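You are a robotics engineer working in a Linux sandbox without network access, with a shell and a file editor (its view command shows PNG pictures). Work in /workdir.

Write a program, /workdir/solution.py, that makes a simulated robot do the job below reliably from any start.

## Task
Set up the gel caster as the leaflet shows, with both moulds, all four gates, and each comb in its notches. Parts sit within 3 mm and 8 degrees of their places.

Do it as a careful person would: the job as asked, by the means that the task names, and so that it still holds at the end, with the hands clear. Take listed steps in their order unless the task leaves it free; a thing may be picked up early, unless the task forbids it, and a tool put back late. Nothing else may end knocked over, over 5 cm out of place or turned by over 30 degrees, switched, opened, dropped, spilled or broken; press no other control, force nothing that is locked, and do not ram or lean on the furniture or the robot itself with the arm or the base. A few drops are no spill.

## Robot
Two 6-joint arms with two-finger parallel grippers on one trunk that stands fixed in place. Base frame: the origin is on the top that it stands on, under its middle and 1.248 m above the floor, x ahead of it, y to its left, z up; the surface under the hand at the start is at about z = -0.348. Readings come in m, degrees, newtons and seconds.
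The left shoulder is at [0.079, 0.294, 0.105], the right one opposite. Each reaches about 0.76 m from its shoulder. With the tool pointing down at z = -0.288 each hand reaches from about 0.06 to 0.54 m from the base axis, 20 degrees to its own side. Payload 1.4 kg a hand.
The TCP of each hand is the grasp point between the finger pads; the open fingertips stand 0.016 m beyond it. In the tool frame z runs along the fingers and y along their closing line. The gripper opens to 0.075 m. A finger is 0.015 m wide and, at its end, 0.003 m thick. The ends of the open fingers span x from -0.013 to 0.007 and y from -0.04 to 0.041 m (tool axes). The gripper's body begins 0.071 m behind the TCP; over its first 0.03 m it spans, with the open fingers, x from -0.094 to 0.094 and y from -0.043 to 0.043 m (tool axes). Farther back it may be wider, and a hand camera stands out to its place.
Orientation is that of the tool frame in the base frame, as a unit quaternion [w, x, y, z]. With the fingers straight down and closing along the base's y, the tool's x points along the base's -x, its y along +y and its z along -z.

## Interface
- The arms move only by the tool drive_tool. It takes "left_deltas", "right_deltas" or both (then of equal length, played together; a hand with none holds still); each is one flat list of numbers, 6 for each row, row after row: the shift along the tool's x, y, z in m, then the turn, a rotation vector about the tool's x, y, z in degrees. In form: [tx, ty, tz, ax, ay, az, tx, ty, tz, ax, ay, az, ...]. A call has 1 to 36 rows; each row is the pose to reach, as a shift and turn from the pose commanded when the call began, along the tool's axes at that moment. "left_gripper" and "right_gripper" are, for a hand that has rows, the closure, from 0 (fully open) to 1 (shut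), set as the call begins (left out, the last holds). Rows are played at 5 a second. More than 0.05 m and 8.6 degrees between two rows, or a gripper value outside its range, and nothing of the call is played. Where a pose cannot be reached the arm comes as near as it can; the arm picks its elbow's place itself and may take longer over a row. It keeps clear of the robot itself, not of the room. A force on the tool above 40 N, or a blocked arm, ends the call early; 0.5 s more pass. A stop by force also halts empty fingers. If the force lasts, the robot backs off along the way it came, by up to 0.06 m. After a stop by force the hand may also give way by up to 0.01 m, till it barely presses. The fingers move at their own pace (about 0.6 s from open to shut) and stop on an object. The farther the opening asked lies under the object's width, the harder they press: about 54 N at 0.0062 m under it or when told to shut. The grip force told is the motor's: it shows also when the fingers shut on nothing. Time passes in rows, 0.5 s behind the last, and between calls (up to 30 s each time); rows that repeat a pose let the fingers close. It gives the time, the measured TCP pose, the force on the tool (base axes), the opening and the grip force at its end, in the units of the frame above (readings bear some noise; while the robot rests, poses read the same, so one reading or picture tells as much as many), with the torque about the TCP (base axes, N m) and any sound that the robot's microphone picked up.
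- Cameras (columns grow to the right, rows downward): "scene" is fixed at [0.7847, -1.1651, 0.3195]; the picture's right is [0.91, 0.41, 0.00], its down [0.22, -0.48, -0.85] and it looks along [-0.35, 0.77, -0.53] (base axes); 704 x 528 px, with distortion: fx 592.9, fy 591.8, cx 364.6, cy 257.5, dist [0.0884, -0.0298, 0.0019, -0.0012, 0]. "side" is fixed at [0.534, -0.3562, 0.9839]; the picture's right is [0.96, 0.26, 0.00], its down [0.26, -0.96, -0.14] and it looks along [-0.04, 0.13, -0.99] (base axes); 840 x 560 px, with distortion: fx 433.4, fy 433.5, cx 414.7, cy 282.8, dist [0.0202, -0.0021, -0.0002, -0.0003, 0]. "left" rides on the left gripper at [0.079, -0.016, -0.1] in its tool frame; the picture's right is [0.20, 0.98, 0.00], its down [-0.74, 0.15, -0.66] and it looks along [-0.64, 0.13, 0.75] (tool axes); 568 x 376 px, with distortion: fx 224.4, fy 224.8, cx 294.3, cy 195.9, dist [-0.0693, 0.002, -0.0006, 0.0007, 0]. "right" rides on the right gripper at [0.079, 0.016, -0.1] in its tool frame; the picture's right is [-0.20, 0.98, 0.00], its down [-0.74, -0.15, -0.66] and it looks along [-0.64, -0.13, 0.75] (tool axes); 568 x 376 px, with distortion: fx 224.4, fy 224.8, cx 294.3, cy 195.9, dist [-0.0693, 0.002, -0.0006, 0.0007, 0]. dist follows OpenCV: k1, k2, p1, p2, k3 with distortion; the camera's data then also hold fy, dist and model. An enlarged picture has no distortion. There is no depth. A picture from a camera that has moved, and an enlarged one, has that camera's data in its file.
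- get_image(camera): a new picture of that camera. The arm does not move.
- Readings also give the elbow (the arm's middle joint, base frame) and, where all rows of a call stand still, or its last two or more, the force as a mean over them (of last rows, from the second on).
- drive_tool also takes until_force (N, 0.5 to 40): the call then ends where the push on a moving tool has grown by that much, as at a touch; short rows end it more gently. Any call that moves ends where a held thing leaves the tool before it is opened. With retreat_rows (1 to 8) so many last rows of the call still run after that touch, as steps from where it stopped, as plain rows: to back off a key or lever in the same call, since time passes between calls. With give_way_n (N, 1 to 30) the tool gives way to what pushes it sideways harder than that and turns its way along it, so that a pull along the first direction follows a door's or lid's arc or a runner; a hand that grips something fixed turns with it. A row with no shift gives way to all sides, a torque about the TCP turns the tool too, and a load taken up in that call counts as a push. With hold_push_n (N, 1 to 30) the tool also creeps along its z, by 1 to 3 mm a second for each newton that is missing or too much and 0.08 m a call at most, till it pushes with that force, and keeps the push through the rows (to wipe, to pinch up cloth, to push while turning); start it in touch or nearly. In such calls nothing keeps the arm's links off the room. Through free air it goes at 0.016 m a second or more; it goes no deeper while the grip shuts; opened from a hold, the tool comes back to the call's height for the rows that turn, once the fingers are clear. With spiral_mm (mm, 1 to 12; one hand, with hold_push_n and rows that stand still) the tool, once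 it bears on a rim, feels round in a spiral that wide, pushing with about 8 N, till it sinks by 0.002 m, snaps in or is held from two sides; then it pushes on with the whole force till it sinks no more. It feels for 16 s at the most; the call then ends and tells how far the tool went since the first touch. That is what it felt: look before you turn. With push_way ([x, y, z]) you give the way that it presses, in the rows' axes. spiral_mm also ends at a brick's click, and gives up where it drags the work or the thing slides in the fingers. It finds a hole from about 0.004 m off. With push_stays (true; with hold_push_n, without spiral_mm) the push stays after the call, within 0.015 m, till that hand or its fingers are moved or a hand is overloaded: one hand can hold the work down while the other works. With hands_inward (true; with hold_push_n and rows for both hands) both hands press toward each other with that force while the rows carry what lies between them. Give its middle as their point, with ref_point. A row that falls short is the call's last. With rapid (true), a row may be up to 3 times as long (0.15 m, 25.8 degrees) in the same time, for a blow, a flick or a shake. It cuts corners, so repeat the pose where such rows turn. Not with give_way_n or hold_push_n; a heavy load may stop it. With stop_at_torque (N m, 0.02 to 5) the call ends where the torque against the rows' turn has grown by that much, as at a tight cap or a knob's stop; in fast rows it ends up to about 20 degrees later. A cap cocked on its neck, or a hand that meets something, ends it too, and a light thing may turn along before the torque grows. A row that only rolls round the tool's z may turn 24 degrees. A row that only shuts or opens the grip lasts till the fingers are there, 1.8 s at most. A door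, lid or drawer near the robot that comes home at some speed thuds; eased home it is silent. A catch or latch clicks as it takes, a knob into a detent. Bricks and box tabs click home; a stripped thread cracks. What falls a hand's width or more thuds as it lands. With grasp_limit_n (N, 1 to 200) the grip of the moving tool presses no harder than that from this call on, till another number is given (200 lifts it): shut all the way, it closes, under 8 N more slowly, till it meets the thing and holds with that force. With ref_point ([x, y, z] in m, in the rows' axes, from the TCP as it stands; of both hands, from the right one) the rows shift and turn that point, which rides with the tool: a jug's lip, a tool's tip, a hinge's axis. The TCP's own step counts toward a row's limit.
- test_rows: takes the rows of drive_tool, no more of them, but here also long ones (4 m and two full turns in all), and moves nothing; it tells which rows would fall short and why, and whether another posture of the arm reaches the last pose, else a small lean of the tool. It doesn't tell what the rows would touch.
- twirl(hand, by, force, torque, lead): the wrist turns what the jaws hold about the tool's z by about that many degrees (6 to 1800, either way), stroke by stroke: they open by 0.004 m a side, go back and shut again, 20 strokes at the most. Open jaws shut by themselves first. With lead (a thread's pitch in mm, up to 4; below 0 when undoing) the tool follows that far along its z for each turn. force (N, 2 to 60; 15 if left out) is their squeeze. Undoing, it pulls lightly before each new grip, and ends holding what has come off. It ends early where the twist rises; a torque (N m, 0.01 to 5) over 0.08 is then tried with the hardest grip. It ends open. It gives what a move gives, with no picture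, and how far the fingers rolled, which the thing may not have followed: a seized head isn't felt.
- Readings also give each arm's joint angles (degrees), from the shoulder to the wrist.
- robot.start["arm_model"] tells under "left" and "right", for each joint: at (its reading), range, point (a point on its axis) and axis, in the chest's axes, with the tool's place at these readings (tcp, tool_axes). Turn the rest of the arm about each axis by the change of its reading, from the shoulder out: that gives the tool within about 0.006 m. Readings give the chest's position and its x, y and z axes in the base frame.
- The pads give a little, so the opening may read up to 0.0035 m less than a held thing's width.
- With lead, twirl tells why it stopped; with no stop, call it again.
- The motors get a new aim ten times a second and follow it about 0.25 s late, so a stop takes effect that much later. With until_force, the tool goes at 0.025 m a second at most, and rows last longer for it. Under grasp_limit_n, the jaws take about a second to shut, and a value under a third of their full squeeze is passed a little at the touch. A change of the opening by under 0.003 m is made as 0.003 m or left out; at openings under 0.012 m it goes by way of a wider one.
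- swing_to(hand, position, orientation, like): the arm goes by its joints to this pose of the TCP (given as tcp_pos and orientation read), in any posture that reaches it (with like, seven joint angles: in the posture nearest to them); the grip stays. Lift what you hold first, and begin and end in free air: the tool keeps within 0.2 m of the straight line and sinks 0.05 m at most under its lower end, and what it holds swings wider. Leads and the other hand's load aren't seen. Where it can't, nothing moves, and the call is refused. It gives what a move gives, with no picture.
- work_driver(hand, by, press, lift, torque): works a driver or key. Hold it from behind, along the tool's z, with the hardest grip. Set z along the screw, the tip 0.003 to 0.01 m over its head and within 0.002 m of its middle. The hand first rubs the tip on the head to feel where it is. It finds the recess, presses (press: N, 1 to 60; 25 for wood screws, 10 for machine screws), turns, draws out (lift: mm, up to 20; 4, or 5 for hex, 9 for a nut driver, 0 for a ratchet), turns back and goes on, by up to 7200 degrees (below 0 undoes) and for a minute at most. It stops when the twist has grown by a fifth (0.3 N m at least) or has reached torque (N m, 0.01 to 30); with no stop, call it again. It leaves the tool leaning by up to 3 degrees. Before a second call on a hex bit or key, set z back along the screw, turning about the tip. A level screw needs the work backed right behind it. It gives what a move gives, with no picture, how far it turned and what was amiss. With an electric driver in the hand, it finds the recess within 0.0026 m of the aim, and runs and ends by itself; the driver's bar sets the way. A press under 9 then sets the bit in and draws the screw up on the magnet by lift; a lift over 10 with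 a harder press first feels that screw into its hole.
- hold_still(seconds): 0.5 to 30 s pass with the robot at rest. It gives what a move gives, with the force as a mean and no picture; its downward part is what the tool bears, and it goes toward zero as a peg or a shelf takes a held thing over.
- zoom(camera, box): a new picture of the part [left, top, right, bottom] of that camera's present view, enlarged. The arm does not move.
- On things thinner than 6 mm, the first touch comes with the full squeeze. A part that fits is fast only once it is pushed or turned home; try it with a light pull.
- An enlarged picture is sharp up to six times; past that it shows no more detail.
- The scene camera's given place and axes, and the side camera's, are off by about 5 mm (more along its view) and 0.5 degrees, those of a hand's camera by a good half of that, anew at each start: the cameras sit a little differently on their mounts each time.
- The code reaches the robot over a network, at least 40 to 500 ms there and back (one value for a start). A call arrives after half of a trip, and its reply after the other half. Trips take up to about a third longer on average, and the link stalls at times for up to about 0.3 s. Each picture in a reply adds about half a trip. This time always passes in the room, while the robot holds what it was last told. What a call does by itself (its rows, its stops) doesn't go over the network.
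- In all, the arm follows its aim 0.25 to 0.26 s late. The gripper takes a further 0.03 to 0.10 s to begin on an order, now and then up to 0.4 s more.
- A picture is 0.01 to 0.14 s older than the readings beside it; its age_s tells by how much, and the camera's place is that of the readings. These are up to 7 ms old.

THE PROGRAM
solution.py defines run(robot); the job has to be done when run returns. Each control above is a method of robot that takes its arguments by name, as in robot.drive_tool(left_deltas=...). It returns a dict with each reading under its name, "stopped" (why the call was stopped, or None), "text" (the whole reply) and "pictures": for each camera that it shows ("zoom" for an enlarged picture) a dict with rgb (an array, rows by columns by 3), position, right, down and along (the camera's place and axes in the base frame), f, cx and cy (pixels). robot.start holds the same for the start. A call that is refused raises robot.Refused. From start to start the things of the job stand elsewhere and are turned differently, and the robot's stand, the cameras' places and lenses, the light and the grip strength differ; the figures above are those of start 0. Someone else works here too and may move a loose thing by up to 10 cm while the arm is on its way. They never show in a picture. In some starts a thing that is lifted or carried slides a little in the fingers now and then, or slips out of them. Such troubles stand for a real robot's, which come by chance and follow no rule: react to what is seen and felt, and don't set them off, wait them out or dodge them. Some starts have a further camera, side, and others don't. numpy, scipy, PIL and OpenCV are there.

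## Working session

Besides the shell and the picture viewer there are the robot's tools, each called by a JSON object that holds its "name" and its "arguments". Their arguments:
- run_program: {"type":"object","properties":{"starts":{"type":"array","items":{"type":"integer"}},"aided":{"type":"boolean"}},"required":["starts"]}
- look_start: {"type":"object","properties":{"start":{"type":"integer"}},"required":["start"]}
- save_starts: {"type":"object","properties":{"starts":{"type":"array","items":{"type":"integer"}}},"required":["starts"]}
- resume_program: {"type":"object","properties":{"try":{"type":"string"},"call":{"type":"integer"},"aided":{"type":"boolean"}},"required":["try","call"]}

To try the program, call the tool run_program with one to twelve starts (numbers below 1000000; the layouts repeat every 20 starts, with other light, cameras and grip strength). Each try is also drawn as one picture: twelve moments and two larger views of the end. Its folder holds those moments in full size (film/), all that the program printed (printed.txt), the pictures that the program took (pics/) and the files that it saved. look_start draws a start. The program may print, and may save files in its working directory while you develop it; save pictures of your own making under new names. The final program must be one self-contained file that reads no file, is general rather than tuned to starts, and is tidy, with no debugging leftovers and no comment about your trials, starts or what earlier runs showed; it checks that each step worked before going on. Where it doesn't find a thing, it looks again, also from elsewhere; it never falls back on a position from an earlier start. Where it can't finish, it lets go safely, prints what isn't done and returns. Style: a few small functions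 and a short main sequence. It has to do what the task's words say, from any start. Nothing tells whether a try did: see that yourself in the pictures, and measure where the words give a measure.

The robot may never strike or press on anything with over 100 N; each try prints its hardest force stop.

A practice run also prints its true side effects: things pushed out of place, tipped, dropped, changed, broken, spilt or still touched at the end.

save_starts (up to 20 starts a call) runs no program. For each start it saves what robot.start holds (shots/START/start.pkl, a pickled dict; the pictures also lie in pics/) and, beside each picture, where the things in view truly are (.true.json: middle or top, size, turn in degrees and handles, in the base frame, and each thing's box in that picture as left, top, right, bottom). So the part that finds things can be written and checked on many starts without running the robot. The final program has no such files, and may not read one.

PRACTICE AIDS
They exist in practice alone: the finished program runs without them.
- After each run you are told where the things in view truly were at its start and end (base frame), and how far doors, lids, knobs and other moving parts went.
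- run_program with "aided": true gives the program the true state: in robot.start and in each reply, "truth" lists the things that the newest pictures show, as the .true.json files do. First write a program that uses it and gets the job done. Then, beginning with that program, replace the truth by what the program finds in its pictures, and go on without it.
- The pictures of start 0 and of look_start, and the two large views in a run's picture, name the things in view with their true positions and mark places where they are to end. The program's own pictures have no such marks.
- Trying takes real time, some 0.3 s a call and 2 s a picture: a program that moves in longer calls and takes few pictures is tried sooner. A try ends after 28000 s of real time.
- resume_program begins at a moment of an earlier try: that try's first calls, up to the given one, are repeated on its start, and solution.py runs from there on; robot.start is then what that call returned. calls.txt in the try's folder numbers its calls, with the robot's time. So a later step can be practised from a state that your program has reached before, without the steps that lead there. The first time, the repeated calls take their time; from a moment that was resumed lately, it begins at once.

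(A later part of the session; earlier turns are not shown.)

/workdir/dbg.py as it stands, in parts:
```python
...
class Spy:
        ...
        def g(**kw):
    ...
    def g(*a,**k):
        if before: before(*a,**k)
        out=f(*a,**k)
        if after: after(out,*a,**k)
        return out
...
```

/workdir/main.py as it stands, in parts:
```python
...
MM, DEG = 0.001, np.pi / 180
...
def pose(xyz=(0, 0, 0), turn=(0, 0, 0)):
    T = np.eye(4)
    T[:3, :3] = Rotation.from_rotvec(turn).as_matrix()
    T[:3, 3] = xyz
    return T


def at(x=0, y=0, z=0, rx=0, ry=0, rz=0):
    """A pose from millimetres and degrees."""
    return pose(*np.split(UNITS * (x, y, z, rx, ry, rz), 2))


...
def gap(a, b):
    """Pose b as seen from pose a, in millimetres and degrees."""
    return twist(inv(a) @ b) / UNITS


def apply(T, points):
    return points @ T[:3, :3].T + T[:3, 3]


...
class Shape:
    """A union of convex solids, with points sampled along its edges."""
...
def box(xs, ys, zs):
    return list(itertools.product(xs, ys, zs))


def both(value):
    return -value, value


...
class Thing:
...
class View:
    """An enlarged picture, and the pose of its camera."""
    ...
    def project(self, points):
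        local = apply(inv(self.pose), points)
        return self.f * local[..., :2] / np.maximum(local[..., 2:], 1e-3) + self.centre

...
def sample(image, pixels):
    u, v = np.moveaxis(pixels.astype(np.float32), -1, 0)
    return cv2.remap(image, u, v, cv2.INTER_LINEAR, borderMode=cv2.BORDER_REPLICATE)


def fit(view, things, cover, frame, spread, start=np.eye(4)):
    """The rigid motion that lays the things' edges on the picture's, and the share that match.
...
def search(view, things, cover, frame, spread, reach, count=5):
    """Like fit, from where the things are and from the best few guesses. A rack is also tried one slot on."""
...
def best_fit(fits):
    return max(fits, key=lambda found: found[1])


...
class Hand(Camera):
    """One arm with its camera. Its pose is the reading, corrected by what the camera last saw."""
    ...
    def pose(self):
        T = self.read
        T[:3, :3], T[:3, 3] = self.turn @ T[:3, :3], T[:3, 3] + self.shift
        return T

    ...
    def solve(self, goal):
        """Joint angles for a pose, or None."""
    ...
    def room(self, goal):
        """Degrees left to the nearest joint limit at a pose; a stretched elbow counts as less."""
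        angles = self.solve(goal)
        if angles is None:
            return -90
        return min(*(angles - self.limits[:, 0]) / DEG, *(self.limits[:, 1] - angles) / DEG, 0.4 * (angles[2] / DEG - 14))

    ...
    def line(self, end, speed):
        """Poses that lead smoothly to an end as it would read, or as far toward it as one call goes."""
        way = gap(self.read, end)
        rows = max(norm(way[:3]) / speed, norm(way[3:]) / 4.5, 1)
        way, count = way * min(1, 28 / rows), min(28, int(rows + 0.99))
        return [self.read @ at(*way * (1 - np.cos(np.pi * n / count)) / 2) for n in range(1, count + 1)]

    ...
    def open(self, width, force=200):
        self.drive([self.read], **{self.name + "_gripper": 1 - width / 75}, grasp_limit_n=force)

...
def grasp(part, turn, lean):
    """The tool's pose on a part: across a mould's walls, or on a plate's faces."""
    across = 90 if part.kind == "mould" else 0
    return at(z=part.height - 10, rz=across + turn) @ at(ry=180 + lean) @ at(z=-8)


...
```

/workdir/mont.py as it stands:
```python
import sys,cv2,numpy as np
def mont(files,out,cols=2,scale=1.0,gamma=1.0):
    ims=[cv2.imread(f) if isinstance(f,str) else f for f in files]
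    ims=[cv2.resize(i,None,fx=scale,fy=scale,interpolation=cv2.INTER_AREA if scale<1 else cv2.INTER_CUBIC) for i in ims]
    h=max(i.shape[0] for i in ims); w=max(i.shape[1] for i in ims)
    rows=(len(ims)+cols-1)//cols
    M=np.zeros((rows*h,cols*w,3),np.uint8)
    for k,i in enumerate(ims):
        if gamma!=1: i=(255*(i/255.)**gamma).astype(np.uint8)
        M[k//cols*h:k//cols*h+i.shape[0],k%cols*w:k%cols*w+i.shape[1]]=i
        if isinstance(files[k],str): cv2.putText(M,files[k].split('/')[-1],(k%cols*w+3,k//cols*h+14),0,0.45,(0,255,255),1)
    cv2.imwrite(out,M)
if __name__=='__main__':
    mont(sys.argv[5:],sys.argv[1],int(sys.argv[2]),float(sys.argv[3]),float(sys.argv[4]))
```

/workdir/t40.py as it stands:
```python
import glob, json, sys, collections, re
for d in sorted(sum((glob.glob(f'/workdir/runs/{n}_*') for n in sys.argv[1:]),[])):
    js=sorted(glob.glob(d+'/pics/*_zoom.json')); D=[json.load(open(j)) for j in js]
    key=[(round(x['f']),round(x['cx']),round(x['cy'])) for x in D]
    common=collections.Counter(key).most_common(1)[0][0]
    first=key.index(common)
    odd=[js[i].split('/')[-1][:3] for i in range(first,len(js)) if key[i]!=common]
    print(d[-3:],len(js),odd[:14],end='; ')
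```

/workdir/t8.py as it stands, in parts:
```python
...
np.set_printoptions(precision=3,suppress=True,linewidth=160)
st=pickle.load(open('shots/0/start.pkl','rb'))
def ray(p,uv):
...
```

{"name": "run_program", "arguments": {"starts": [7001,7004,7009,7010,7012,7013,7026,7028,7034,7047,7059,7064]}}

```text
start 7001: the program ran to its end; ended at 551 s after 366 calls; force stops 0; side effects: none; picture: runs/030_start7001/film.png
truly, at the start (base frame, m): gel mould middle [0.353, -0.155, -0.329], turned 90.0 degrees; casting gate middle [0.409, -0.28, -0.316], turned 90.0 degrees; coarse comb middle [0.409, 0.36, -0.315], turned 90.0 degrees; casting gate middle [0.365, -0.28, -0.316], turned 90.0 degrees; fine comb middle [0.365, 0.36, -0.315], turned 90.0 degrees; gel mould middle [0.353, 0.235, -0.329], turned 90.0 degrees; casting gate middle [0.321, -0.28, -0.316], turned 90.0 degrees; fine comb middle [0.277, 0.36, -0.315], turned 90.0 degrees; casting gate middle [0.277, -0.28, -0.316], turned 90.0 degrees; coarse comb middle [0.321, 0.36, -0.315], turned 90.0 degrees; foil cap middle [0.035, -0.225, -0.182], turned -85.0 degrees
truly, at the end (base frame, m): gel mould middle [0.354, -0.016, -0.315], turned 90.0 degrees; casting gate middle [0.407, -0.016, -0.31], turned 90.0 degrees; coarse comb middle [0.354, 0.096, -0.302], turned 90.0 degrees; casting gate middle [0.299, -0.016, -0.31], turned 90.0 degrees; fine comb middle [0.321, 0.097, -0.302], turned 90.0 degrees; gel mould middle [0.353, 0.096, -0.315], turned 90.0 degrees; casting gate middle [0.3, 0.096, -0.31], turned 90.0 degrees; fine comb middle [0.354, -0.017, -0.302], turned 90.0 degrees; casting gate middle [0.407, 0.096, -0.31], turned 90.0 degrees; coarse comb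 middle [0.321, -0.016, -0.302], turned 90.0 degrees; foil cap middle [0.035, -0.225, -0.182], turned -85.0 degrees; remote control middle [-0.02, -0.515, 0.01], turned -98.0 degrees; comb holder middle [0.342, 0.36, -0.328], turned 90.0 degrees; gate holder middle [0.344, -0.28, -0.334], turned 89.0 degrees
truly, parts that move: rear unit fourth drawer slides from 0 (shut) to 300 (open) mm: 0 at the start, 0 to 0 on the way, 0 at the end; film box flap turns from 0 (shut) to 120 (open) degrees: 16 at the start, 16 to 16 on the way, 16 at the end
The gel caster is set up.

start 7004: the program ran to its end; ended at 626 s after 393 calls; force stops 0; side effects: none; picture: runs/030_start7004/film.png
truly, at the start (base frame, m): gel mould middle [0.297, 0.105, 0.019], turned -90.0 degrees; casting gate middle [0.241, 0.23, 0.032], turned -90.0 degrees; coarse comb middle [0.241, -0.41, 0.033], turned -90.0 degrees; casting gate middle [0.285, 0.23, 0.032], turned -90.0 degrees; fine comb middle [0.285, -0.41, 0.033], turned -90.0 degrees; gel mould middle [0.297, -0.285, 0.019], turned -90.0 degrees; casting gate middle [0.329, 0.23, 0.032], turned -90.0 degrees; fine comb middle [0.373, -0.41, 0.033], turned -90.0 degrees; casting gate middle [0.373, 0.23, 0.032], turned -90.0 degrees; coarse comb middle [0.329, -0.41, 0.033], turned -90.0 degrees; gate holder middle [0.307, 0.23, 0.014], turned -90.0 degrees; comb holder middle [0.307, -0.41, 0.02], turned -90.0 degrees; gel caster middle [0.288, -0.09, 0.023], turned -90.0 degrees; gel kit tray middle [0.307, -0.09, 0.006], turned -90.0 degrees; leaflet middle [0.26, 0.607, 0.133], turned -68.0 degrees; foil cap middle [0.615, 0.175, 0.166], turned 95.0 degrees
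truly, at the end (base frame, m): gel mould middle [0.297, -0.033, 0.033], turned -90.0 degrees; casting gate middle [0.244, -0.033, 0.038], turned -90.0 degrees; coarse comb middle [0.297, -0.146, 0.046], turned -90.0 degrees; casting gate middle [0.243, -0.145, 0.038], turned -90.0 degrees; fine comb middle [0.329, -0.147, 0.046], turned -90.0 degrees; gel mould middle [0.297, -0.146, 0.033], turned -90.0 degrees; casting gate middle [0.35, -0.147, 0.038], turned -90.0 degrees; fine comb middle [0.297, -0.033, 0.046], turned -90.0 degrees; casting gate middle [0.35, -0.033, 0.038], turned -90.0 degrees; coarse comb middle [0.329, -0.034, 0.046], turned -90.0 degrees; comb holder middle [0.312, -0.41, 0.02], turned -90.0 degrees; gate holder middle [0.311, 0.23, 0.014], turned -89.0 degrees; foil cap middle [0.615, 0.175, 0.166], turned 95.0 degrees; conical flask middle [0.615, 0.175, 0.088], turned 95.0 degrees; gel caster middle [0.288, -0.09, 0.023], turned -90.0 degrees; gel kit tray middle [0.307, -0.09, 0.006], turned -90.0 degrees
truly, parts that move: film box flap turns from 0 (shut) to 120 (open) degrees: 16 at the start, 16 to 16 on the way, 16 at the end; rear unit fourth drawer slides from 0 (shut) to 300 (open) mm: 0 at the start, 0 to 0 on the way, 0 at the end
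The gel caster is set up.

start 7009: the program ran to its end; ended at 598 s after 342 calls; force stops 0; side effects: none; picture: runs/030_start7009/film.png
truly, at the start (base frame, m): gel mould middle [0.297, 0.205, 0.019], turned -90.0 degrees; casting gate middle [0.241, 0.33, 0.032], turned -90.0 degrees; coarse comb middle [0.241, -0.31, 0.033], turned -90.0 degrees; casting gate middle [0.285, 0.33, 0.032], turned -90.0 degrees; fine comb middle [0.285, -0.31, 0.033], turned -90.0 degrees; gel mould middle [0.297, -0.185, 0.019], turned -90.0 degrees; casting gate middle [0.329, 0.33, 0.032], turned -90.0 degrees; fine comb middle [0.373, -0.31, 0.033], turned -90.0 degrees; casting gate middle [0.373, 0.33, 0.032], turned -90.0 degrees; coarse comb middle [0.329, -0.31, 0.033], turned -90.0 degrees; comb holder middle [0.307, -0.31, 0.02], turned -90.0 degrees; gate holder middle [0.307, 0.33, 0.014], turned -90.0 degrees; foil cap middle [0.615, 0.275, 0.166], turned 95.0 degrees; gel caster middle [0.288, 0.01, 0.023], turned -90.0 degrees; gel kit tray middle [0.307, 0.01, 0.006], turned -90.0 degrees; conical flask middle [0.615, 0.275, 0.088], turned 95.0 degrees
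truly, at the end (base frame, m): gel mould middle [0.298, 0.067, 0.033], turned -90.0 degrees; casting gate middle [0.35, 0.067, 0.038], turned -90.0 degrees; coarse comb middle [0.297, -0.046, 0.046], turned -90.0 degrees; casting gate middle [0.243, 0.067, 0.038], turned -90.0 degrees; fine comb middle [0.329, -0.047, 0.046], turned -90.0 degrees; gel mould middle [0.297, -0.046, 0.033], turned -90.0 degrees; casting gate middle [0.243, -0.045, 0.038], turned -90.0 degrees; fine comb middle [0.298, 0.066, 0.046], turned -90.0 degrees; casting gate middle [0.35, -0.045, 0.038], turned -90.0 degrees; coarse comb middle [0.329, 0.068, 0.046], turned -90.0 degrees; comb holder middle [0.314, -0.31, 0.02], turned -90.0 degrees; gate holder middle [0.311, 0.33, 0.014], turned -90.0 degrees; foil cap middle [0.615, 0.275, 0.166], turned 95.0 degrees; conical flask middle [0.615, 0.275, 0.088], turned 95.0 degrees; gel caster middle [0.288, 0.01, 0.023], turned -90.0 degrees; gel kit tray middle [0.307, 0.01, 0.006], turned -90.0 degrees
truly, parts that move: film box flap turns from 0 (shut) to 120 (open) degrees: 16 at the start, 16 to 16 on the way, 16 at the end; rear unit fourth drawer slides from 0 (shut) to 300 (open) mm: 0 at the start, 0 to 0 on the way, 0 at the end
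The gel caster is set up.

start 7010: the program ran to its end; ended at 631 s after 378 calls; force stops 0; side effects: none; picture: runs/030_start7010/film.png
truly, at the start (base frame, m): gel mould middle [0.353, -0.155, -0.329], turned 90.0 degrees; casting gate middle [0.409, -0.28, -0.316], turned 90.0 degrees; coarse comb middle [0.409, 0.36, -0.315], turned 90.0 degrees; casting gate middle [0.365, -0.28, -0.316], turned 90.0 degrees; fine comb middle [0.365, 0.36, -0.315], turned 90.0 degrees; gel mould middle [0.353, 0.235, -0.329], turned 90.0 degrees; casting gate middle [0.321, -0.28, -0.316], turned 90.0 degrees; fine comb middle [0.277, 0.36, -0.315], turned 90.0 degrees; casting gate middle [0.277, -0.28, -0.316], turned 90.0 degrees; coarse comb middle [0.321, 0.36, -0.315], turned 90.0 degrees; foil cap middle [0.035, -0.225, -0.182], turned -85.0 degrees
truly, at the end (base frame, m): gel mould middle [0.353, -0.016, -0.315], turned 90.0 degrees; casting gate middle [0.407, -0.016, -0.31], turned 90.0 degrees; coarse comb middle [0.354, 0.096, -0.302], turned 90.0 degrees; casting gate middle [0.299, -0.017, -0.31], turned 90.0 degrees; fine comb middle [0.321, 0.096, -0.302], turned 90.0 degrees; gel mould middle [0.354, 0.096, -0.315], turned 90.0 degrees; casting gate middle [0.3, 0.096, -0.31], turned 90.0 degrees; fine comb middle [0.353, -0.015, -0.302], turned 91.0 degrees; casting gate middle [0.406, 0.096, -0.31], turned 90.0 degrees; coarse comb middle [0.321, -0.016, -0.302], turned 90.0 degrees; foil cap middle [0.035, -0.225, -0.182], turned -85.0 degrees; remote control middle [-0.02, -0.515, 0.01], turned -98.0 degrees; comb holder middle [0.343, 0.36, -0.328], turned 90.0 degrees; gate holder middle [0.346, -0.28, -0.334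], turned 90.0 degrees
truly, parts that move: film box flap turns from 0 (shut) to 120 (open) degrees: 16 at the start, 16 to 16 on the way, 16 at the end; rear unit fourth drawer slides from 0 (shut) to 300 (open) mm: 0 at the start, 0 to 0 on the way, 0 at the end
The gel caster is set up.

start 7012: the program ran to its end; ended at 655 s after 362 calls; force stops 0; side effects: none; picture: runs/030_start7012/film.png
truly, at the start (base frame, m): gel mould middle [0.353, -0.155, -0.329], turned 90.0 degrees; casting gate middle [0.409, -0.28, -0.316], turned 90.0 degrees; coarse comb middle [0.409, 0.36, -0.315], turned 90.0 degrees; casting gate middle [0.365, -0.28, -0.316], turned 90.0 degrees; fine comb middle [0.365, 0.36, -0.315], turned 90.0 degrees; gel mould middle [0.353, 0.235, -0.329], turned 90.0 degrees; casting gate middle [0.321, -0.28, -0.316], turned 90.0 degrees; fine comb middle [0.277, 0.36, -0.315], turned 90.0 degrees; casting gate middle [0.277, -0.28, -0.316], turned 90.0 degrees; coarse comb middle [0.321, 0.36, -0.315], turned 90.0 degrees; foil cap middle [0.035, -0.225, -0.182], turned -85.0 degrees
truly, at the end (base frame, m): gel mould middle [0.353, -0.016, -0.315], turned 90.0 degrees; casting gate middle [0.407, -0.016, -0.31], turned 90.0 degrees; coarse comb middle [0.353, 0.097, -0.302], turned 90.0 degrees; casting gate middle [0.3, -0.016, -0.31], turned 90.0 degrees; fine comb middle [0.321, 0.097, -0.302], turned 90.0 degrees; gel mould middle [0.353, 0.096, -0.315], turned 90.0 degrees; casting gate middle [0.3, 0.097, -0.31], turned 90.0 degrees; fine comb middle [0.353, -0.016, -0.302], turned 90.0 degrees; casting gate middle [0.406, 0.095, -0.31], turned 90.0 degrees; coarse comb middle [0.321,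 -0.015, -0.302], turned 90.0 degrees; foil cap middle [0.035, -0.225, -0.182], turned -85.0 degrees; remote control middle [-0.02, -0.515, 0.01], turned -98.0 degrees; comb holder middle [0.343, 0.36, -0.328], turned 90.0 degrees; gate holder middle [0.347, -0.28, -0.334], turned 90.0 degrees
truly, parts that move: film box flap turns from 0 (shut) to 120 (open) degrees: 16 at the start, 16 to 16 on the way, 16 at the end; rear unit fourth drawer slides from 0 (shut) to 300 (open) mm: 0 at the start, 0 to 0 on the way, 0 at the end
The gel caster is set up.

start 7013: the program ran to its end; ended at 508 s after 240 calls; force stops 1, the hardest at 40 N; side effects: none; picture: runs/030_start7013/film.png
truly, at the start (base frame, m): gel mould middle [0.353, -0.155, -0.329], turned 90.0 degrees; casting gate middle [0.409, -0.28, -0.316], turned 90.0 degrees; coarse comb middle [0.409, 0.36, -0.315], turned 90.0 degrees; casting gate middle [0.365, -0.28, -0.316], turned 90.0 degrees; fine comb middle [0.365, 0.36, -0.315], turned 90.0 degrees; gel mould middle [0.353, 0.235, -0.329], turned 90.0 degrees; casting gate middle [0.321, -0.28, -0.316], turned 90.0 degrees; fine comb middle [0.277, 0.36, -0.315], turned 90.0 degrees; casting gate middle [0.277, -0.28, -0.316], turned 90.0 degrees; coarse comb middle [0.321, 0.36, -0.315], turned 90.0 degrees; foil cap middle [0.035, -0.225, -0.182], turned -85.0 degrees
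truly, at the end (base frame, m): gel mould middle [0.353, -0.016, -0.315], turned 90.0 degrees; casting gate middle [0.407, -0.017, -0.31], turned 90.0 degrees; coarse comb middle [0.408, 0.36, -0.315], turned 90.0 degrees; casting gate middle [0.3, -0.015, -0.31], turned 90.0 degrees; fine comb middle [0.34, 0.05, -0.307], turned 109.0 degrees; gel mould middle [0.353, 0.097, -0.315], turned 90.0 degrees; casting gate middle [0.3, 0.096, -0.31], turned 90.0 degrees; fine comb middle [0.276, 0.36, -0.315], turned 90.0 degrees; casting gate middle [0.406, 0.096, -0.31], turned 90.0 degrees; coarse comb middle [0.32, 0.36, -0.315], turned 90.0 degrees; foil cap middle [0.035, -0.225, -0.182], turned -85.0 degrees; remote control middle [-0.02, -0.515, 0.01], turned -98.0 degrees; comb holder middle [0.342, 0.36, -0.328], turned 90.0 degrees; gate holder middle [0.347, -0.28, -0.334], turned 90.0 degrees
truly, parts that move: film box flap turns from 0 (shut) to 120 (open) degrees: 16 at the start, 16 to 16 on the way, 16 at the end
Stopped: a fine comb has fallen over.
Not in place: coarse comb, fine comb, fine comb, coarse comb

start 7026: the program ran to its end; ended at 568 s after 352 calls; force stops 0; side effects: none; picture: runs/030_start7026/film.png
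truly, at the start (base frame, m): gel mould middle [0.353, -0.255, -0.329], turned 90.0 degrees; casting gate middle [0.409, -0.38, -0.316], turned 90.0 degrees; coarse comb middle [0.409, 0.26, -0.315], turned 90.0 degrees; casting gate middle [0.365, -0.38, -0.316], turned 90.0 degrees; fine comb middle [0.365, 0.26, -0.315], turned 90.0 degrees; gel mould middle [0.353, 0.135, -0.329], turned 90.0 degrees; casting gate middle [0.321, -0.38, -0.316], turned 90.0 degrees; fine comb middle [0.277, 0.26, -0.315], turned 90.0 degrees; casting gate middle [0.277, -0.38, -0.316], turned 90.0 degrees; coarse comb middle [0.321, 0.26, -0.315], turned 90.0 degrees; foil cap middle [0.035, -0.325, -0.182], turned -85.0 degrees
truly, at the end (base frame, m): gel mould middle [0.353, -0.116, -0.315], turned 90.0 degrees; casting gate middle [0.406, -0.117, -0.31], turned 90.0 degrees; coarse comb middle [0.353, -0.004, -0.302], turned 90.0 degrees; casting gate middle [0.406, -0.005, -0.31], turned 90.0 degrees; fine comb middle [0.322, -0.005, -0.302], turned 90.0 degrees; gel mould middle [0.353, -0.005, -0.315], turned 90.0 degrees; casting gate middle [0.299, -0.005, -0.31], turned 90.0 degrees; fine comb middle [0.353, -0.118, -0.302], turned 90.0 degrees; casting gate middle [0.3, -0.117, -0.31], turned 90.0 degrees; coarse comb middle [0.322, -0.117, -0.302], turned 90.0 degrees; foil cap middle [0.035, -0.325, -0.182], turned -85.0 degrees; remote control middle [-0.02, -0.615, 0.01], turned -98.0 degrees; comb holder middle [0.342, 0.26, -0.328], turned 90.0 degrees; gate holder middle [0.344, -0.38, -0.334], turned 91.0 degrees
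truly, parts that move: film box flap turns from 0 (shut) to 120 (open) degrees: 16 at the start, 16 to 16 on the way, 16 at the end
The gel caster is set up.

start 7028: the program ran to its end; ended at 750 s after 356 calls; force stops 0; side effects: none; picture: runs/030_start7028/film.png
truly, at the start (base frame, m): gel mould middle [0.403, -0.205, -0.329], turned 90.0 degrees; casting gate middle [0.459, -0.33, -0.316], turned 90.0 degrees; coarse comb middle [0.459, 0.31, -0.315], turned 90.0 degrees; casting gate middle [0.415, -0.33, -0.316], turned 90.0 degrees; fine comb middle [0.415, 0.31, -0.315], turned 90.0 degrees; gel mould middle [0.403, 0.185, -0.329], turned 90.0 degrees; casting gate middle [0.371, -0.33, -0.316], turned 90.0 degrees; fine comb middle [0.327, 0.31, -0.315], turned 90.0 degrees; casting gate middle [0.327, -0.33, -0.316], turned 90.0 degrees; coarse comb middle [0.371, 0.31, -0.315], turned 90.0 degrees; foil cap middle [0.085, -0.275, -0.182], turned -85.0 degrees
truly, at the end (base frame, m): gel mould middle [0.404, -0.066, -0.315], turned 90.0 degrees; casting gate middle [0.457, -0.066, -0.31], turned 90.0 degrees; coarse comb middle [0.403, 0.047, -0.302], turned 91.0 degrees; casting gate middle [0.457, 0.047, -0.31], turned 90.0 degrees; fine comb middle [0.372, 0.046, -0.302], turned 90.0 degrees; gel mould middle [0.403, 0.046, -0.315], turned 90.0 degrees; casting gate middle [0.35, -0.066, -0.31], turned 90.0 degrees; fine comb middle [0.404, -0.068, -0.302], turned 90.0 degrees; casting gate middle [0.349, 0.045, -0.31], turned 90.0 degrees; coarse comb middle [0.372, -0.067, -0.302], turned 90.0 degrees; foil cap middle [0.085, -0.275, -0.182], turned -85.0 degrees; remote control middle [0.03, -0.565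, 0.01], turned -98.0 degrees; comb holder middle [0.395, 0.31, -0.328], turned 91.0 degrees; gate holder middle [0.39, -0.33, -0.334], turned 90.0 degrees
truly, parts that move: film box flap turns from 0 (shut) to 120 (open) degrees: 16 at the start, 16 to 16 on the way, 16 at the end; rear unit fourth drawer slides from 0 (shut) to 300 (open) mm: 0 at the start, 0 to 0 on the way, 0 at the end
The gel caster is set up.

start 7034: the program ran to its end; ended at 552 s after 350 calls; force stops 0; side effects: none; picture: runs/030_start7034/film.png
truly, at the start (base frame, m): gel mould middle [0.353, -0.105, -0.329], turned 90.0 degrees; casting gate middle [0.409, -0.23, -0.316], turned 90.0 degrees; coarse comb middle [0.409, 0.41, -0.315], turned 90.0 degrees; casting gate middle [0.365, -0.23, -0.316], turned 90.0 degrees; fine comb middle [0.365, 0.41, -0.315], turned 90.0 degrees; gel mould middle [0.353, 0.285, -0.329], turned 90.0 degrees; casting gate middle [0.321, -0.23, -0.316], turned 90.0 degrees; fine comb middle [0.277, 0.41, -0.315], turned 90.0 degrees; casting gate middle [0.277, -0.23, -0.316], turned 90.0 degrees; coarse comb middle [0.321, 0.41, -0.315], turned 90.0 degrees; foil cap middle [0.035, -0.175, -0.182], turned -85.0 degrees
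truly, at the end (base frame, m): gel mould middle [0.353, 0.034, -0.315], turned 90.0 degrees; casting gate middle [0.299, 0.033, -0.31], turned 90.0 degrees; coarse comb middle [0.321, 0.034, -0.302], turned 90.0 degrees; casting gate middle [0.407, 0.034, -0.31], turned 90.0 degrees; fine comb middle [0.353, 0.035, -0.302], turned 90.0 degrees; gel mould middle [0.353, 0.146, -0.315], turned 90.0 degrees; casting gate middle [0.299, 0.145, -0.31], turned 90.0 degrees; fine comb middle [0.322, 0.146, -0.302], turned 90.0 degrees; casting gate middle [0.407, 0.146, -0.31], turned 90.0 degrees; coarse comb middle [0.353, 0.146, -0.302], turned 90.0 degrees; foil cap middle [0.035, -0.175, -0.182], turned -85.0 degrees; remote control middle [-0.02, -0.465, 0.01], turned -98.0 degrees; comb holder middle [0.342, 0.41, -0.328], turned 90.0 degrees; gate holder middle [0.343, -0.23, -0.334], turned 90.0 degrees
truly, parts that move: film box flap turns from 0 (shut) to 120 (open) degrees: 16 at the start, 16 to 16 on the way, 16 at the end
The gel caster is set up.

start 7047: the program ran to its end; ended at 631 s after 342 calls; force stops 0; side effects: none; picture: runs/030_start7047/film.png
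truly, at the start (base frame, m): gel mould middle [0.353, -0.155, -0.329], turned 90.0 degrees; casting gate middle [0.409, -0.28, -0.316], turned 90.0 degrees; coarse comb middle [0.409, 0.36, -0.315], turned 90.0 degrees; casting gate middle [0.365, -0.28, -0.316], turned 90.0 degrees; fine comb middle [0.365, 0.36, -0.315], turned 90.0 degrees; gel mould middle [0.353, 0.235, -0.329], turned 90.0 degrees; casting gate middle [0.321, -0.28, -0.316], turned 90.0 degrees; fine comb middle [0.277, 0.36, -0.315], turned 90.0 degrees; casting gate middle [0.277, -0.28, -0.316], turned 90.0 degrees; coarse comb middle [0.321, 0.36, -0.315], turned 90.0 degrees; foil cap middle [0.035, -0.225, -0.182], turned -85.0 degrees
truly, at the end (base frame, m): gel mould middle [0.353, -0.016, -0.315], turned 90.0 degrees; casting gate middle [0.407, -0.016, -0.31], turned 90.0 degrees; coarse comb middle [0.353, 0.096, -0.302], turned 90.0 degrees; casting gate middle [0.299, -0.016, -0.31], turned 90.0 degrees; fine comb middle [0.321, 0.097, -0.302], turned 90.0 degrees; gel mould middle [0.353, 0.096, -0.315], turned 90.0 degrees; casting gate middle [0.299, 0.095, -0.31], turned 90.0 degrees; fine comb middle [0.352, -0.014, -0.302], turned 90.0 degrees; casting gate middle [0.407, 0.096, -0.31], turned 90.0 degrees; coarse comb middle [0.32, -0.016, -0.302], turned 90.0 degrees; foil cap middle [0.035, -0.225, -0.182], turned -85.0 degrees; remote control middle [-0.02, -0.515, 0.01], turned -98.0 degrees; comb holder middle [0.343, 0.36, -0.328], turned 90.0 degrees; gate holder middle [0.342, -0.28, -0.334], turned 90.0 degrees
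truly, parts that move: film box flap turns from 0 (shut) to 120 (open) degrees: 16 at the start, 16 to 16 on the way, 16 at the end; rear unit fourth drawer slides from 0 (shut) to 300 (open) mm: 0 at the start, 0 to 0 on the way, 0 at the end
The gel caster is set up.

start 7059: the program ran to its end; ended at 545 s after 329 calls; force stops 0; side effects: none; picture: runs/030_start7059/film.png
truly, at the start (base frame, m): gel mould middle [0.297, 0.205, 0.019], turned -90.0 degrees; casting gate middle [0.241, 0.33, 0.032], turned -90.0 degrees; coarse comb middle [0.241, -0.31, 0.033], turned -90.0 degrees; casting gate middle [0.285, 0.33, 0.032], turned -90.0 degrees; fine comb middle [0.285, -0.31, 0.033], turned -90.0 degrees; gel mould middle [0.297, -0.185, 0.019], turned -90.0 degrees; casting gate middle [0.329, 0.33, 0.032], turned -90.0 degrees; fine comb middle [0.373, -0.31, 0.033], turned -90.0 degrees; casting gate middle [0.373, 0.33, 0.032], turned -90.0 degrees; coarse comb middle [0.329, -0.31, 0.033], turned -90.0 degrees; comb holder middle [0.307, -0.31, 0.02], turned -90.0 degrees; gate holder middle [0.307, 0.33, 0.014], turned -90.0 degrees; foil cap middle [0.615, 0.275, 0.166], turned 95.0 degrees; gel caster middle [0.288, 0.01, 0.023], turned -90.0 degrees; gel kit tray middle [0.307, 0.01, 0.006], turned -90.0 degrees; conical flask middle [0.615, 0.275, 0.088], turned 95.0 degrees
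truly, at the end (base frame, m): gel mould middle [0.297, 0.066, 0.033], turned -90.0 degrees; casting gate middle [0.351, 0.067, 0.038], turned -90.0 degrees; coarse comb middle [0.296, -0.047, 0.046], turned -90.0 degrees; casting gate middle [0.243, -0.045, 0.038], turned -90.0 degrees; fine comb middle [0.329, -0.047, 0.046], turned -90.0 degrees; gel mould middle [0.297, -0.046, 0.033], turned -90.0 degrees; casting gate middle [0.35, -0.045, 0.038], turned -90.0 degrees; fine comb middle [0.296, 0.065, 0.046], turned -90.0 degrees; casting gate middle [0.243, 0.067, 0.038], turned -90.0 degrees; coarse comb middle [0.329, 0.068, 0.046], turned -90.0 degrees; gate holder middle [0.312, 0.33, 0.014], turned -90.0 degrees; comb holder middle [0.312, -0.31, 0.02], turned -90.0 degrees; foil cap middle [0.615, 0.275, 0.166], turned 95.0 degrees; conical flask middle [0.615, 0.275, 0.088], turned 95.0 degrees; gel caster middle [0.288, 0.01, 0.023], turned -90.0 degrees; gel kit tray middle [0.307, 0.01, 0.006], turned -90.0 degrees
truly, parts that move: film box flap turns from 0 (shut) to 120 (open) degrees: 16 at the start, 16 to 16 on the way, 16 at the end; rear unit fourth drawer slides from 0 (shut) to 300 (open) mm: 0 at the start, 0 to 0 on the way, 0 at the end
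The gel caster is set up.

start 7064: the program ran to its end; ended at 680 s after 400 calls; force stops 0; side effects: none; picture: runs/030_start7064/film.png
truly, at the start (base frame, m): gel mould middle [0.297, 0.105, 0.019], turned -90.0 degrees; casting gate middle [0.241, 0.23, 0.032], turned -90.0 degrees; coarse comb middle [0.241, -0.41, 0.033], turned -90.0 degrees; casting gate middle [0.285, 0.23, 0.032], turned -90.0 degrees; fine comb middle [0.285, -0.41, 0.033], turned -90.0 degrees; gel mould middle [0.297, -0.285, 0.019], turned -90.0 degrees; casting gate middle [0.329, 0.23, 0.032], turned -90.0 degrees; fine comb middle [0.373, -0.41, 0.033], turned -90.0 degrees; casting gate middle [0.373, 0.23, 0.032], turned -90.0 degrees; coarse comb middle [0.329, -0.41, 0.033], turned -90.0 degrees; gate holder middle [0.307, 0.23, 0.014], turned -90.0 degrees; comb holder middle [0.307, -0.41, 0.02], turned -90.0 degrees; gel caster middle [0.288, -0.09, 0.023], turned -90.0 degrees; gel kit tray middle [0.307, -0.09, 0.006], turned -90.0 degrees; leaflet middle [0.26, 0.607, 0.133], turned -68.0 degrees; foil cap middle [0.615, 0.175, 0.166], turned 95.0 degrees
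truly, at the end (base frame, m): gel mould middle [0.297, -0.033, 0.033], turned -90.0 degrees; casting gate middle [0.243, -0.145, 0.038], turned -90.0 degrees; coarse comb middle [0.297, -0.147, 0.046], turned -90.0 degrees; casting gate middle [0.244, -0.033, 0.038], turned -90.0 degrees; fine comb middle [0.297, -0.035, 0.046], turned -90.0 degrees; gel mould middle [0.297, -0.146, 0.033], turned -90.0 degrees; casting gate middle [0.35, -0.147, 0.038], turned -90.0 degrees; fine comb middle [0.329, -0.147, 0.046], turned -90.0 degrees; casting gate middle [0.35, -0.033, 0.038], turned -90.0 degrees; coarse comb middle [0.329, -0.034, 0.046], turned -90.0 degrees; comb holder middle [0.312, -0.41, 0.02], turned -90.0 degrees; gate holder middle [0.311, 0.23, 0.014], turned -89.0 degrees; foil cap middle [0.615, 0.175, 0.166], turned 95.0 degrees; conical flask middle [0.615, 0.175, 0.088], turned 95.0 degrees; gel caster middle [0.288, -0.09, 0.023], turned -90.0 degrees; gel kit tray middle [0.307, -0.09, 0.006], turned -90.0 degrees
truly, parts that move: rear unit fourth drawer slides from 0 (shut) to 300 (open) mm: 0 at the start, 0 to 0 on the way, 0 at the end
The gel caster is set up.
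```

```bash
cd /workdir; python3 t40.py 030; tail -16 runs/030_start7013/calls.txt | tr '\n' ';'; python3 mont.py v/m7013.png 3 0.7 0.8 $(ls runs/030_start7013/pics/*_zoom.png | tail -6)
```

```text
001 163 []; 004 171 []; 009 154 ['077', '116']; 010 163 []; 012 161 []; 013 108 []; 026 157 []; 028 159 []; 034 155 []; 047 151 []; 059 147 []; 064 178 []; 225 461.7 s zoom;226 466.8 s drive_tool;227 467.3 s zoom;228 469.7 s drive_tool;229 470.2 s zoom;230 473.3 s drive_tool;231 475.3 s drive_tool;232 475.7 s zoom;233 478.3 s drive_tool;234 482.6 s drive_tool;235 484.2 s drive_tool;236 485.6 s drive_tool;237 486.1 s zoom;238 490.9 s drive_tool;239 491.4 s zoom;240 507.5 s drive_tool;
```

View /workdir/v/m7013.png

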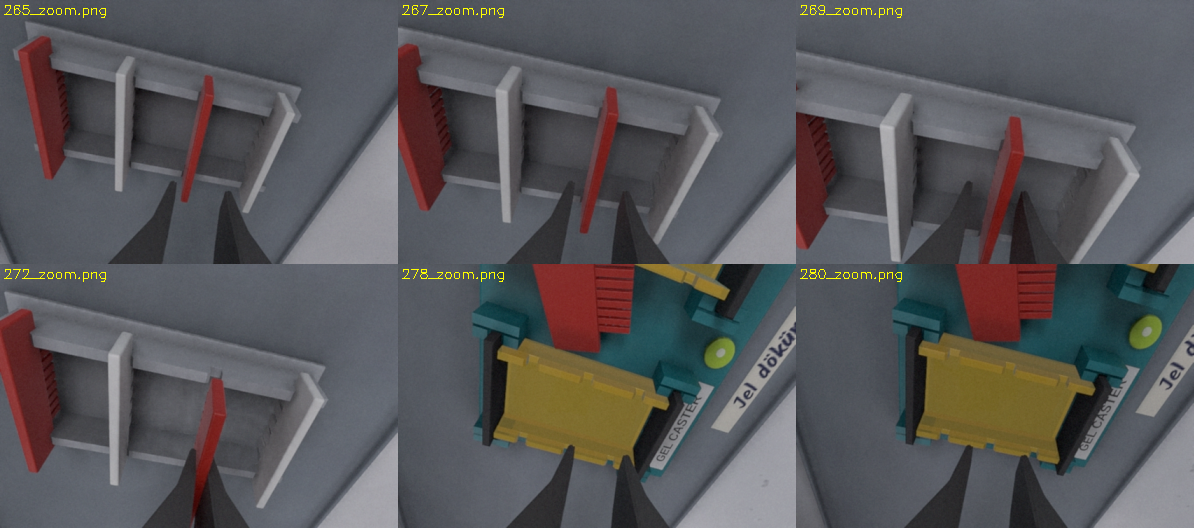

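```bash
cd /workdir && cat > solution.py <<'EOF'
def run(robot):
    print('\n'.join(l for l in robot.start['text'].split('\n') if not l.startswith(('right','chest'))))
EOF
```

```text
(no output)
```

{"name": "resume_program", "arguments": {"try": "030_start7013", "call": 234}}

```text
start 7013: the program ran to its end; ended at 483 s after 0 calls; force stops 1, the hardest at 40 N; side effects: none; picture: runs/031_start7013/film.png
truly, at the start (base frame, m): gel mould middle [0.353, -0.155, -0.329], turned 90.0 degrees; casting gate middle [0.409, -0.28, -0.316], turned 90.0 degrees; coarse comb middle [0.409, 0.36, -0.315], turned 90.0 degrees; casting gate middle [0.365, -0.28, -0.316], turned 90.0 degrees; fine comb middle [0.365, 0.36, -0.315], turned 90.0 degrees; gel mould middle [0.353, 0.235, -0.329], turned 90.0 degrees; casting gate middle [0.321, -0.28, -0.316], turned 90.0 degrees; fine comb middle [0.277, 0.36, -0.315], turned 90.0 degrees; casting gate middle [0.277, -0.28, -0.316], turned 90.0 degrees; coarse comb middle [0.321, 0.36, -0.315], turned 90.0 degrees; foil cap middle [0.035, -0.225, -0.182], turned -85.0 degrees
truly, at the end (base frame, m): gel mould middle [0.353, -0.016, -0.315], turned 90.0 degrees; casting gate middle [0.407, -0.017, -0.31], turned 90.0 degrees; coarse comb middle [0.408, 0.36, -0.315], turned 90.0 degrees; casting gate middle [0.3, -0.015, -0.31], turned 90.0 degrees; fine comb middle [0.34, 0.05, -0.307], turned 109.0 degrees; gel mould middle [0.353, 0.097, -0.315], turned 90.0 degrees; casting gate middle [0.3, 0.096, -0.31], turned 90.0 degrees; fine comb middle [0.276, 0.36, -0.315], turned 90.0 degrees; casting gate middle [0.406, 0.096, -0.31], turned 90.0 degrees; coarse comb middle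 [0.32, 0.36, -0.315], turned 90.0 degrees; gel caster middle [0.362, 0.04, -0.325], turned 90.0 degrees; gel kit tray middle [0.343, 0.04, -0.342], turned 90.0 degrees; gate holder middle [0.347, -0.28, -0.334], turned 90.0 degrees; comb holder middle [0.342, 0.36, -0.328], turned 90.0 degrees; foil cap middle [0.035, -0.225, -0.182], turned -85.0 degrees; conical flask middle [0.035, -0.225, -0.26], turned -85.0 degrees
truly, parts that move: film box flap turns from 0 (shut) to 120 (open) degrees: 16 at the start, 16 to 16 on the way, 16 at the end
time_s: 482.6
left_tcp_pos: [0.3626, -0.0029, -0.2299]
left_orientation: [0.015, 0.674, 0.738, -0.036]
left_contact_force: [0.5, 0.0, 0.5]
left_wrist_torque: [0.01, -0.03, -0.02]
left_grip_width: 0.0
left_grip_force: 41.1
left_joint angles: [47.0, 72.0, 0.0, 75.3, 30.6, 85.9, -37.7]
left_elbow: [0.245, 0.102, 0.1871]
left joints allow a turn about the tool's z of: [80.0, -160.0]
stops so far: 1, the hardest at 40 N
stopped in row 14 (left hand): the held thing left the tool; the commanded pose is now the measured one
```

View /workdir/runs/030_start7013/film.png

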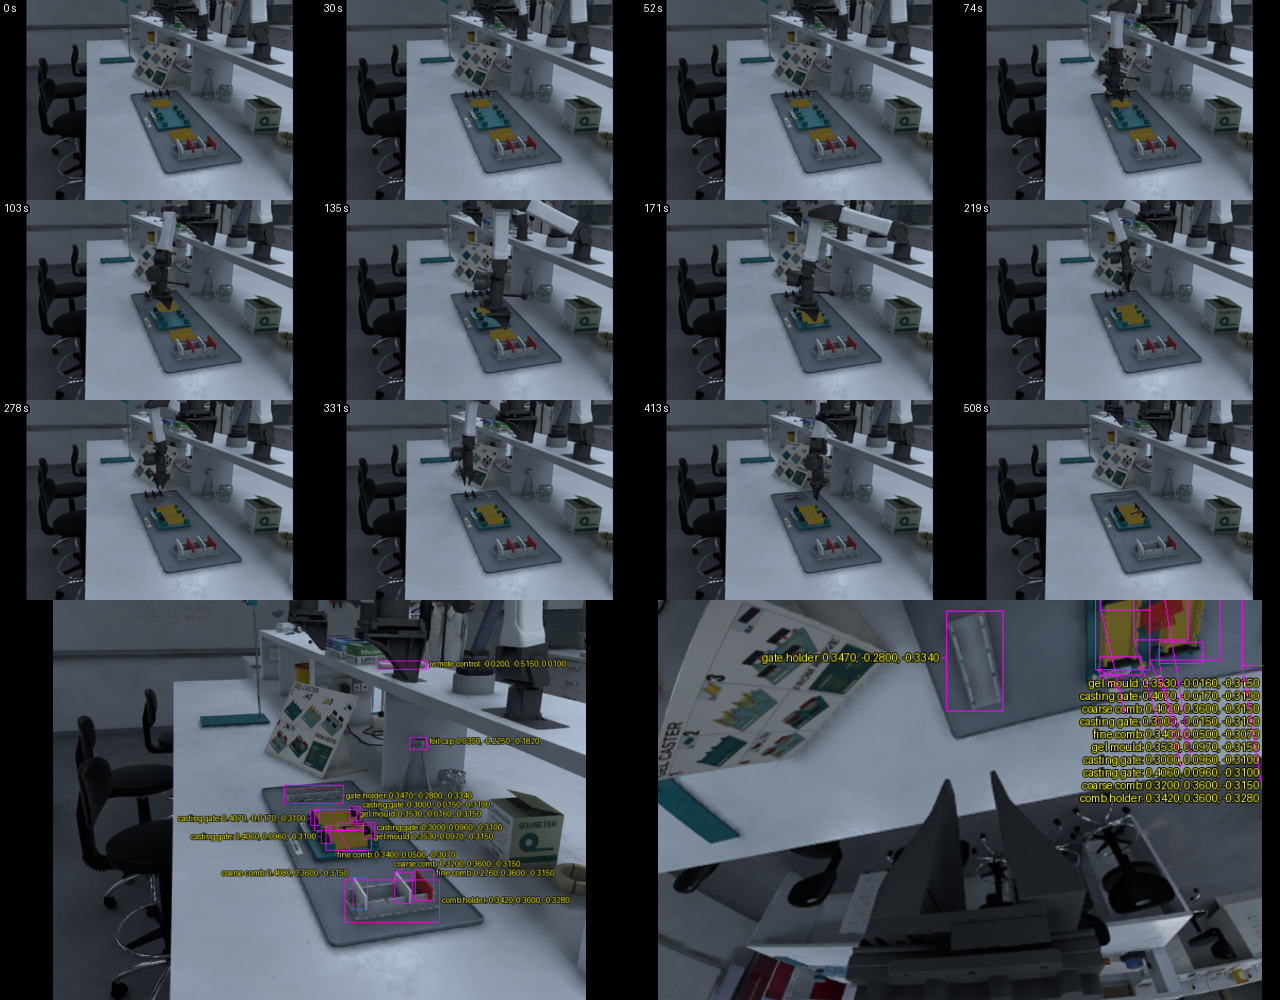

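```bash
cd /workdir && cp main.py solution.py && cat > t41.py <<'EOF'
import pickle, cv2, numpy as np, json
from main import *
import dbg
def load(p):
    d=pickle.load(open(p,'rb')); v=View.__new__(View); v.rgb=cv2.imdecode(d['jpg'],1); v.f=d['f']; v.centre=d['centre']; v.pose=d['cam']; v.size=np.array(v.rgb.shape[1::-1])
    v.tone=cv2.GaussianBlur(10*np.sqrt(v.rgb.astype(np.float32)+4),(0,0),0.8); return d,v
if __name__=='__main__':
    d,v=load('runs/027_start449/L078.pkl'); g=[Thing(k,T) for k,T in d['group']]
    part=min(g[1:],key=lambda t:norm((t.pose-d['pose'])[:2,3])); rest=[t for t in g if t is not part]
    best=[]
    for rx in (-90,-75,-60,60,75,90):
        p=Thing(part.kind,part.pose@at(z=10,rx=rx)); mo,sc=search(v,[p],rest,p.pose@at(z=14),[6]*3+[8]*3,(10,8,10,0,6,0),3); best.append((mo@p.pose,sc))
    P,sc=best_fit(best); print(sc,gap(part.pose,P))
    res=[]
    for w in np.arange(19,25,.5):
        for t in (.5,.75,1,1.25,1.5,2,2.5):
            for L in (16,16.5,17,17.5,18):
                th=Thing(part.kind,P); th.shape=Shape([box(both(36.8),both(2.3),(0.2,27.8)),box(both(w),both(t),(-L,1))],1.0)
                res.append((round(fit(v,[th],rest,P,[.5]*6)[1],3),w,t,L))
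    print(sorted(res)[-6:])
    class R: pass
    for s in (0,4):
        r=R(); r.start=pickle.load(open(f'shots/{s}/start.pkl','rb')); H=[Hand(r,n) for n in ('left','right')]
        print(H[0].limits.T/DEG, H[0].pivots[0],H[1].pivots[0])
        out=[]
        for x,y,z,yaw,tilt in itertools.product((320,360,400,440),(-80,-40,0,40),(100,150),(0,15,30,45),(0,20)):
            rooms=[]
            for giver,taker in (H,H[::-1]):
                k=giver.side; P=at(x,k*y,z,rz=k*yaw)@at(rx=k*tilt)
                rooms+=[giver.room(P@at(-18,k*14,10,rx=k*90)@at(rz=t)) for t in (0,180)]
                rooms+=[taker.room(P@at(x=12,z=lift)@grasp(part,0,-10)) for lift in (0,55)]
            out.append((round(min(rooms)),x,y,z,yaw,tilt))
        print(sorted(out)[-6:],sorted(o for o in out if o[-1]==0)[-6:])
EOF
python3 t41.py | sed 's/np.float64//g'
```

```text
0.7663109738374169 [2.0 2.7 10.6 88.0 -0.6 0.2]
[((0.766), (24.5), 2, 18), ((0.766), (24.5), 2.5, 16), ((0.766), (24.5), 2.5, 16.5), ((0.766), (24.5), 2.5, 17), ((0.766), (24.5), 2.5, 17.5), ((0.766), (24.5), 2.5, 18)]
[[-148.0 -88.0 2.0 -88.0 2.0 -118.0]
 [173.0 118.0 175.0 88.0 178.0 118.0]] [0.1 0.3 0.1] [0.1 -0.3 0.1]
[(12, 360, -80, 100, 15, 20), (12, 360, -40, 100, 15, 20), (13, 320, 40, 100, 15, 20), (15, 320, -80, 100, 15, 20), (16, 320, -40, 100, 15, 20), (16, 320, 0, 100, 15, 20)] [(1, 360, -80, 100, 30, 0), (1, 360, -80, 100, 45, 0), (2, 320, -80, 100, 15, 0), (3, 320, -80, 100, 0, 0), (3, 320, -80, 100, 45, 0), (4, 320, -80, 100, 30, 0)]
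[[-148.0 -88.0 2.0 -88.0 2.0 -118.0]
 [173.0 118.0 175.0 88.0 178.0 118.0]] [0.1 0.3 0.1] [0.1 -0.3 0.1]
[(12, 360, -80, 100, 15, 20), (12, 360, -40, 100, 15, 20), (13, 320, 40, 100, 15, 20), (15, 320, -80, 100, 15, 20), (16, 320, -40, 100, 15, 20), (16, 320, 0, 100, 15, 20)] [(1, 360, -80, 100, 30, 0), (1, 360, -80, 100, 45, 0), (2, 320, -80, 100, 15, 0), (3, 320, -80, 100, 0, 0), (3, 320, -80, 100, 45, 0), (4, 320, -80, 100, 30, 0)]
```

```bash
cd /workdir && cat > t42.py <<'EOF'
from t41 import *
d,v=load('runs/027_start449/L078.pkl'); g=[Thing(k,T) for k,T in d['group']]
part=min(g[1:],key=lambda t:norm((t.pose-d['pose'])[:2,3])); P=part.pose@at(2,2.7,10.6,88,-.6,.2)
X,Z=np.meshgrid(np.arange(-45,45,.125),np.arange(35,-25,-.125))
im=sample(v.rgb,v.project(apply(P,np.stack([X,X*0+1.5,Z],-1)*MM)))[:,:,::-1].copy()
for x in range(-40,45,10): cv2.line(im,((x+45)*8,0),((x+45)*8,480),(0,255,255),1); cv2.putText(im,str(x),((x+45)*8,12),0,.4,(0,0,0))
for z in range(-20,35,10): cv2.line(im,(0,(35-z)*8),(720,(35-z)*8),(0,255,255),1); cv2.putText(im,str(z),(2,(35-z)*8),0,.4,(0,0,0))
cv2.imwrite('v/rect.png',im)
class R: pass
r=R(); r.start=pickle.load(open(f'shots/0/start.pkl','rb')); H=[Hand(r,n) for n in ('left','right')]
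for tilt in (20,30,45):
  out=[]
  for x,y,z,yaw in itertools.product((320,350,380),(-40,0,40),(120,),(-15,0,15)):
    giver,taker=H; k=1; P=at(x,k*y,z,rz=k*yaw)@at(rx=k*tilt)
    rooms=[giver.room(P@at(-18,k*d,10,rx=k*90)@at(rz=t)) for t in (0,180) for d in (14,70)]+[taker.room(P@at(x=12,z=lift)@grasp(part,0,-10)) for lift in (0,55)]
    out.append((round(min(rooms)),x,y,z,yaw))
  print(tilt,sorted(out)[-5:])
for tilt in (30,45):
  P=at(340,0,120,rx=tilt)
  for T,h in ((P@at(-18,14,10,rx=90),H[0]),(P@at(-18,14,10,rx=90)@at(rz=180),H[0]),(P@grasp(part,0,-10),H[1]),(P@at(z=55)@grasp(part,0,-10),H[1])):
    h.limits=h.limits+[-2,2]; a=h.solve(T); h.limits=h.limits-[-2,2]; print(tilt,a/DEG)
EOF
python3 t42.py | sed 's/np.float64//g'
```

```text
20 [(5, 320, 40, 120, 15), (7, 350, 0, 120, 15), (8, 350, -40, 120, 15), (11, 320, -40, 120, 15), (11, 320, 0, 120, 15)]
30 [(5, 350, 0, 120, 15), (7, 380, -40, 120, 15), (8, 320, 0, 120, 15), (10, 350, -40, 120, 15), (13, 320, -40, 120, 15)]
45 [(2, 350, 0, 120, 15), (4, 380, -40, 120, 15), (6, 320, 0, 120, 15), (7, 350, -40, 120, 15), (11, 320, -40, 120, 15)]
30 [34.3 -9.1 134.7 10.2 44.3 -126.3]
30 [25.9 8.5 115.8 18.5 38.8 44.3]
30 [34.4 11.0 94.3 48.3 72.0 41.4]
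30 [30.6 8.7 86.1 60.0 70.4 37.7]
45 [39.5 -5.2 120.6 32.2 56.9 -130.7]
45 [30.4 11.5 102.1 39.5 52.4 39.7]
45 [28.7 5.2 109.5 30.3 58.1 43.1]
45 [22.5 1.4 104.1 43.0 54.7 36.9]
```

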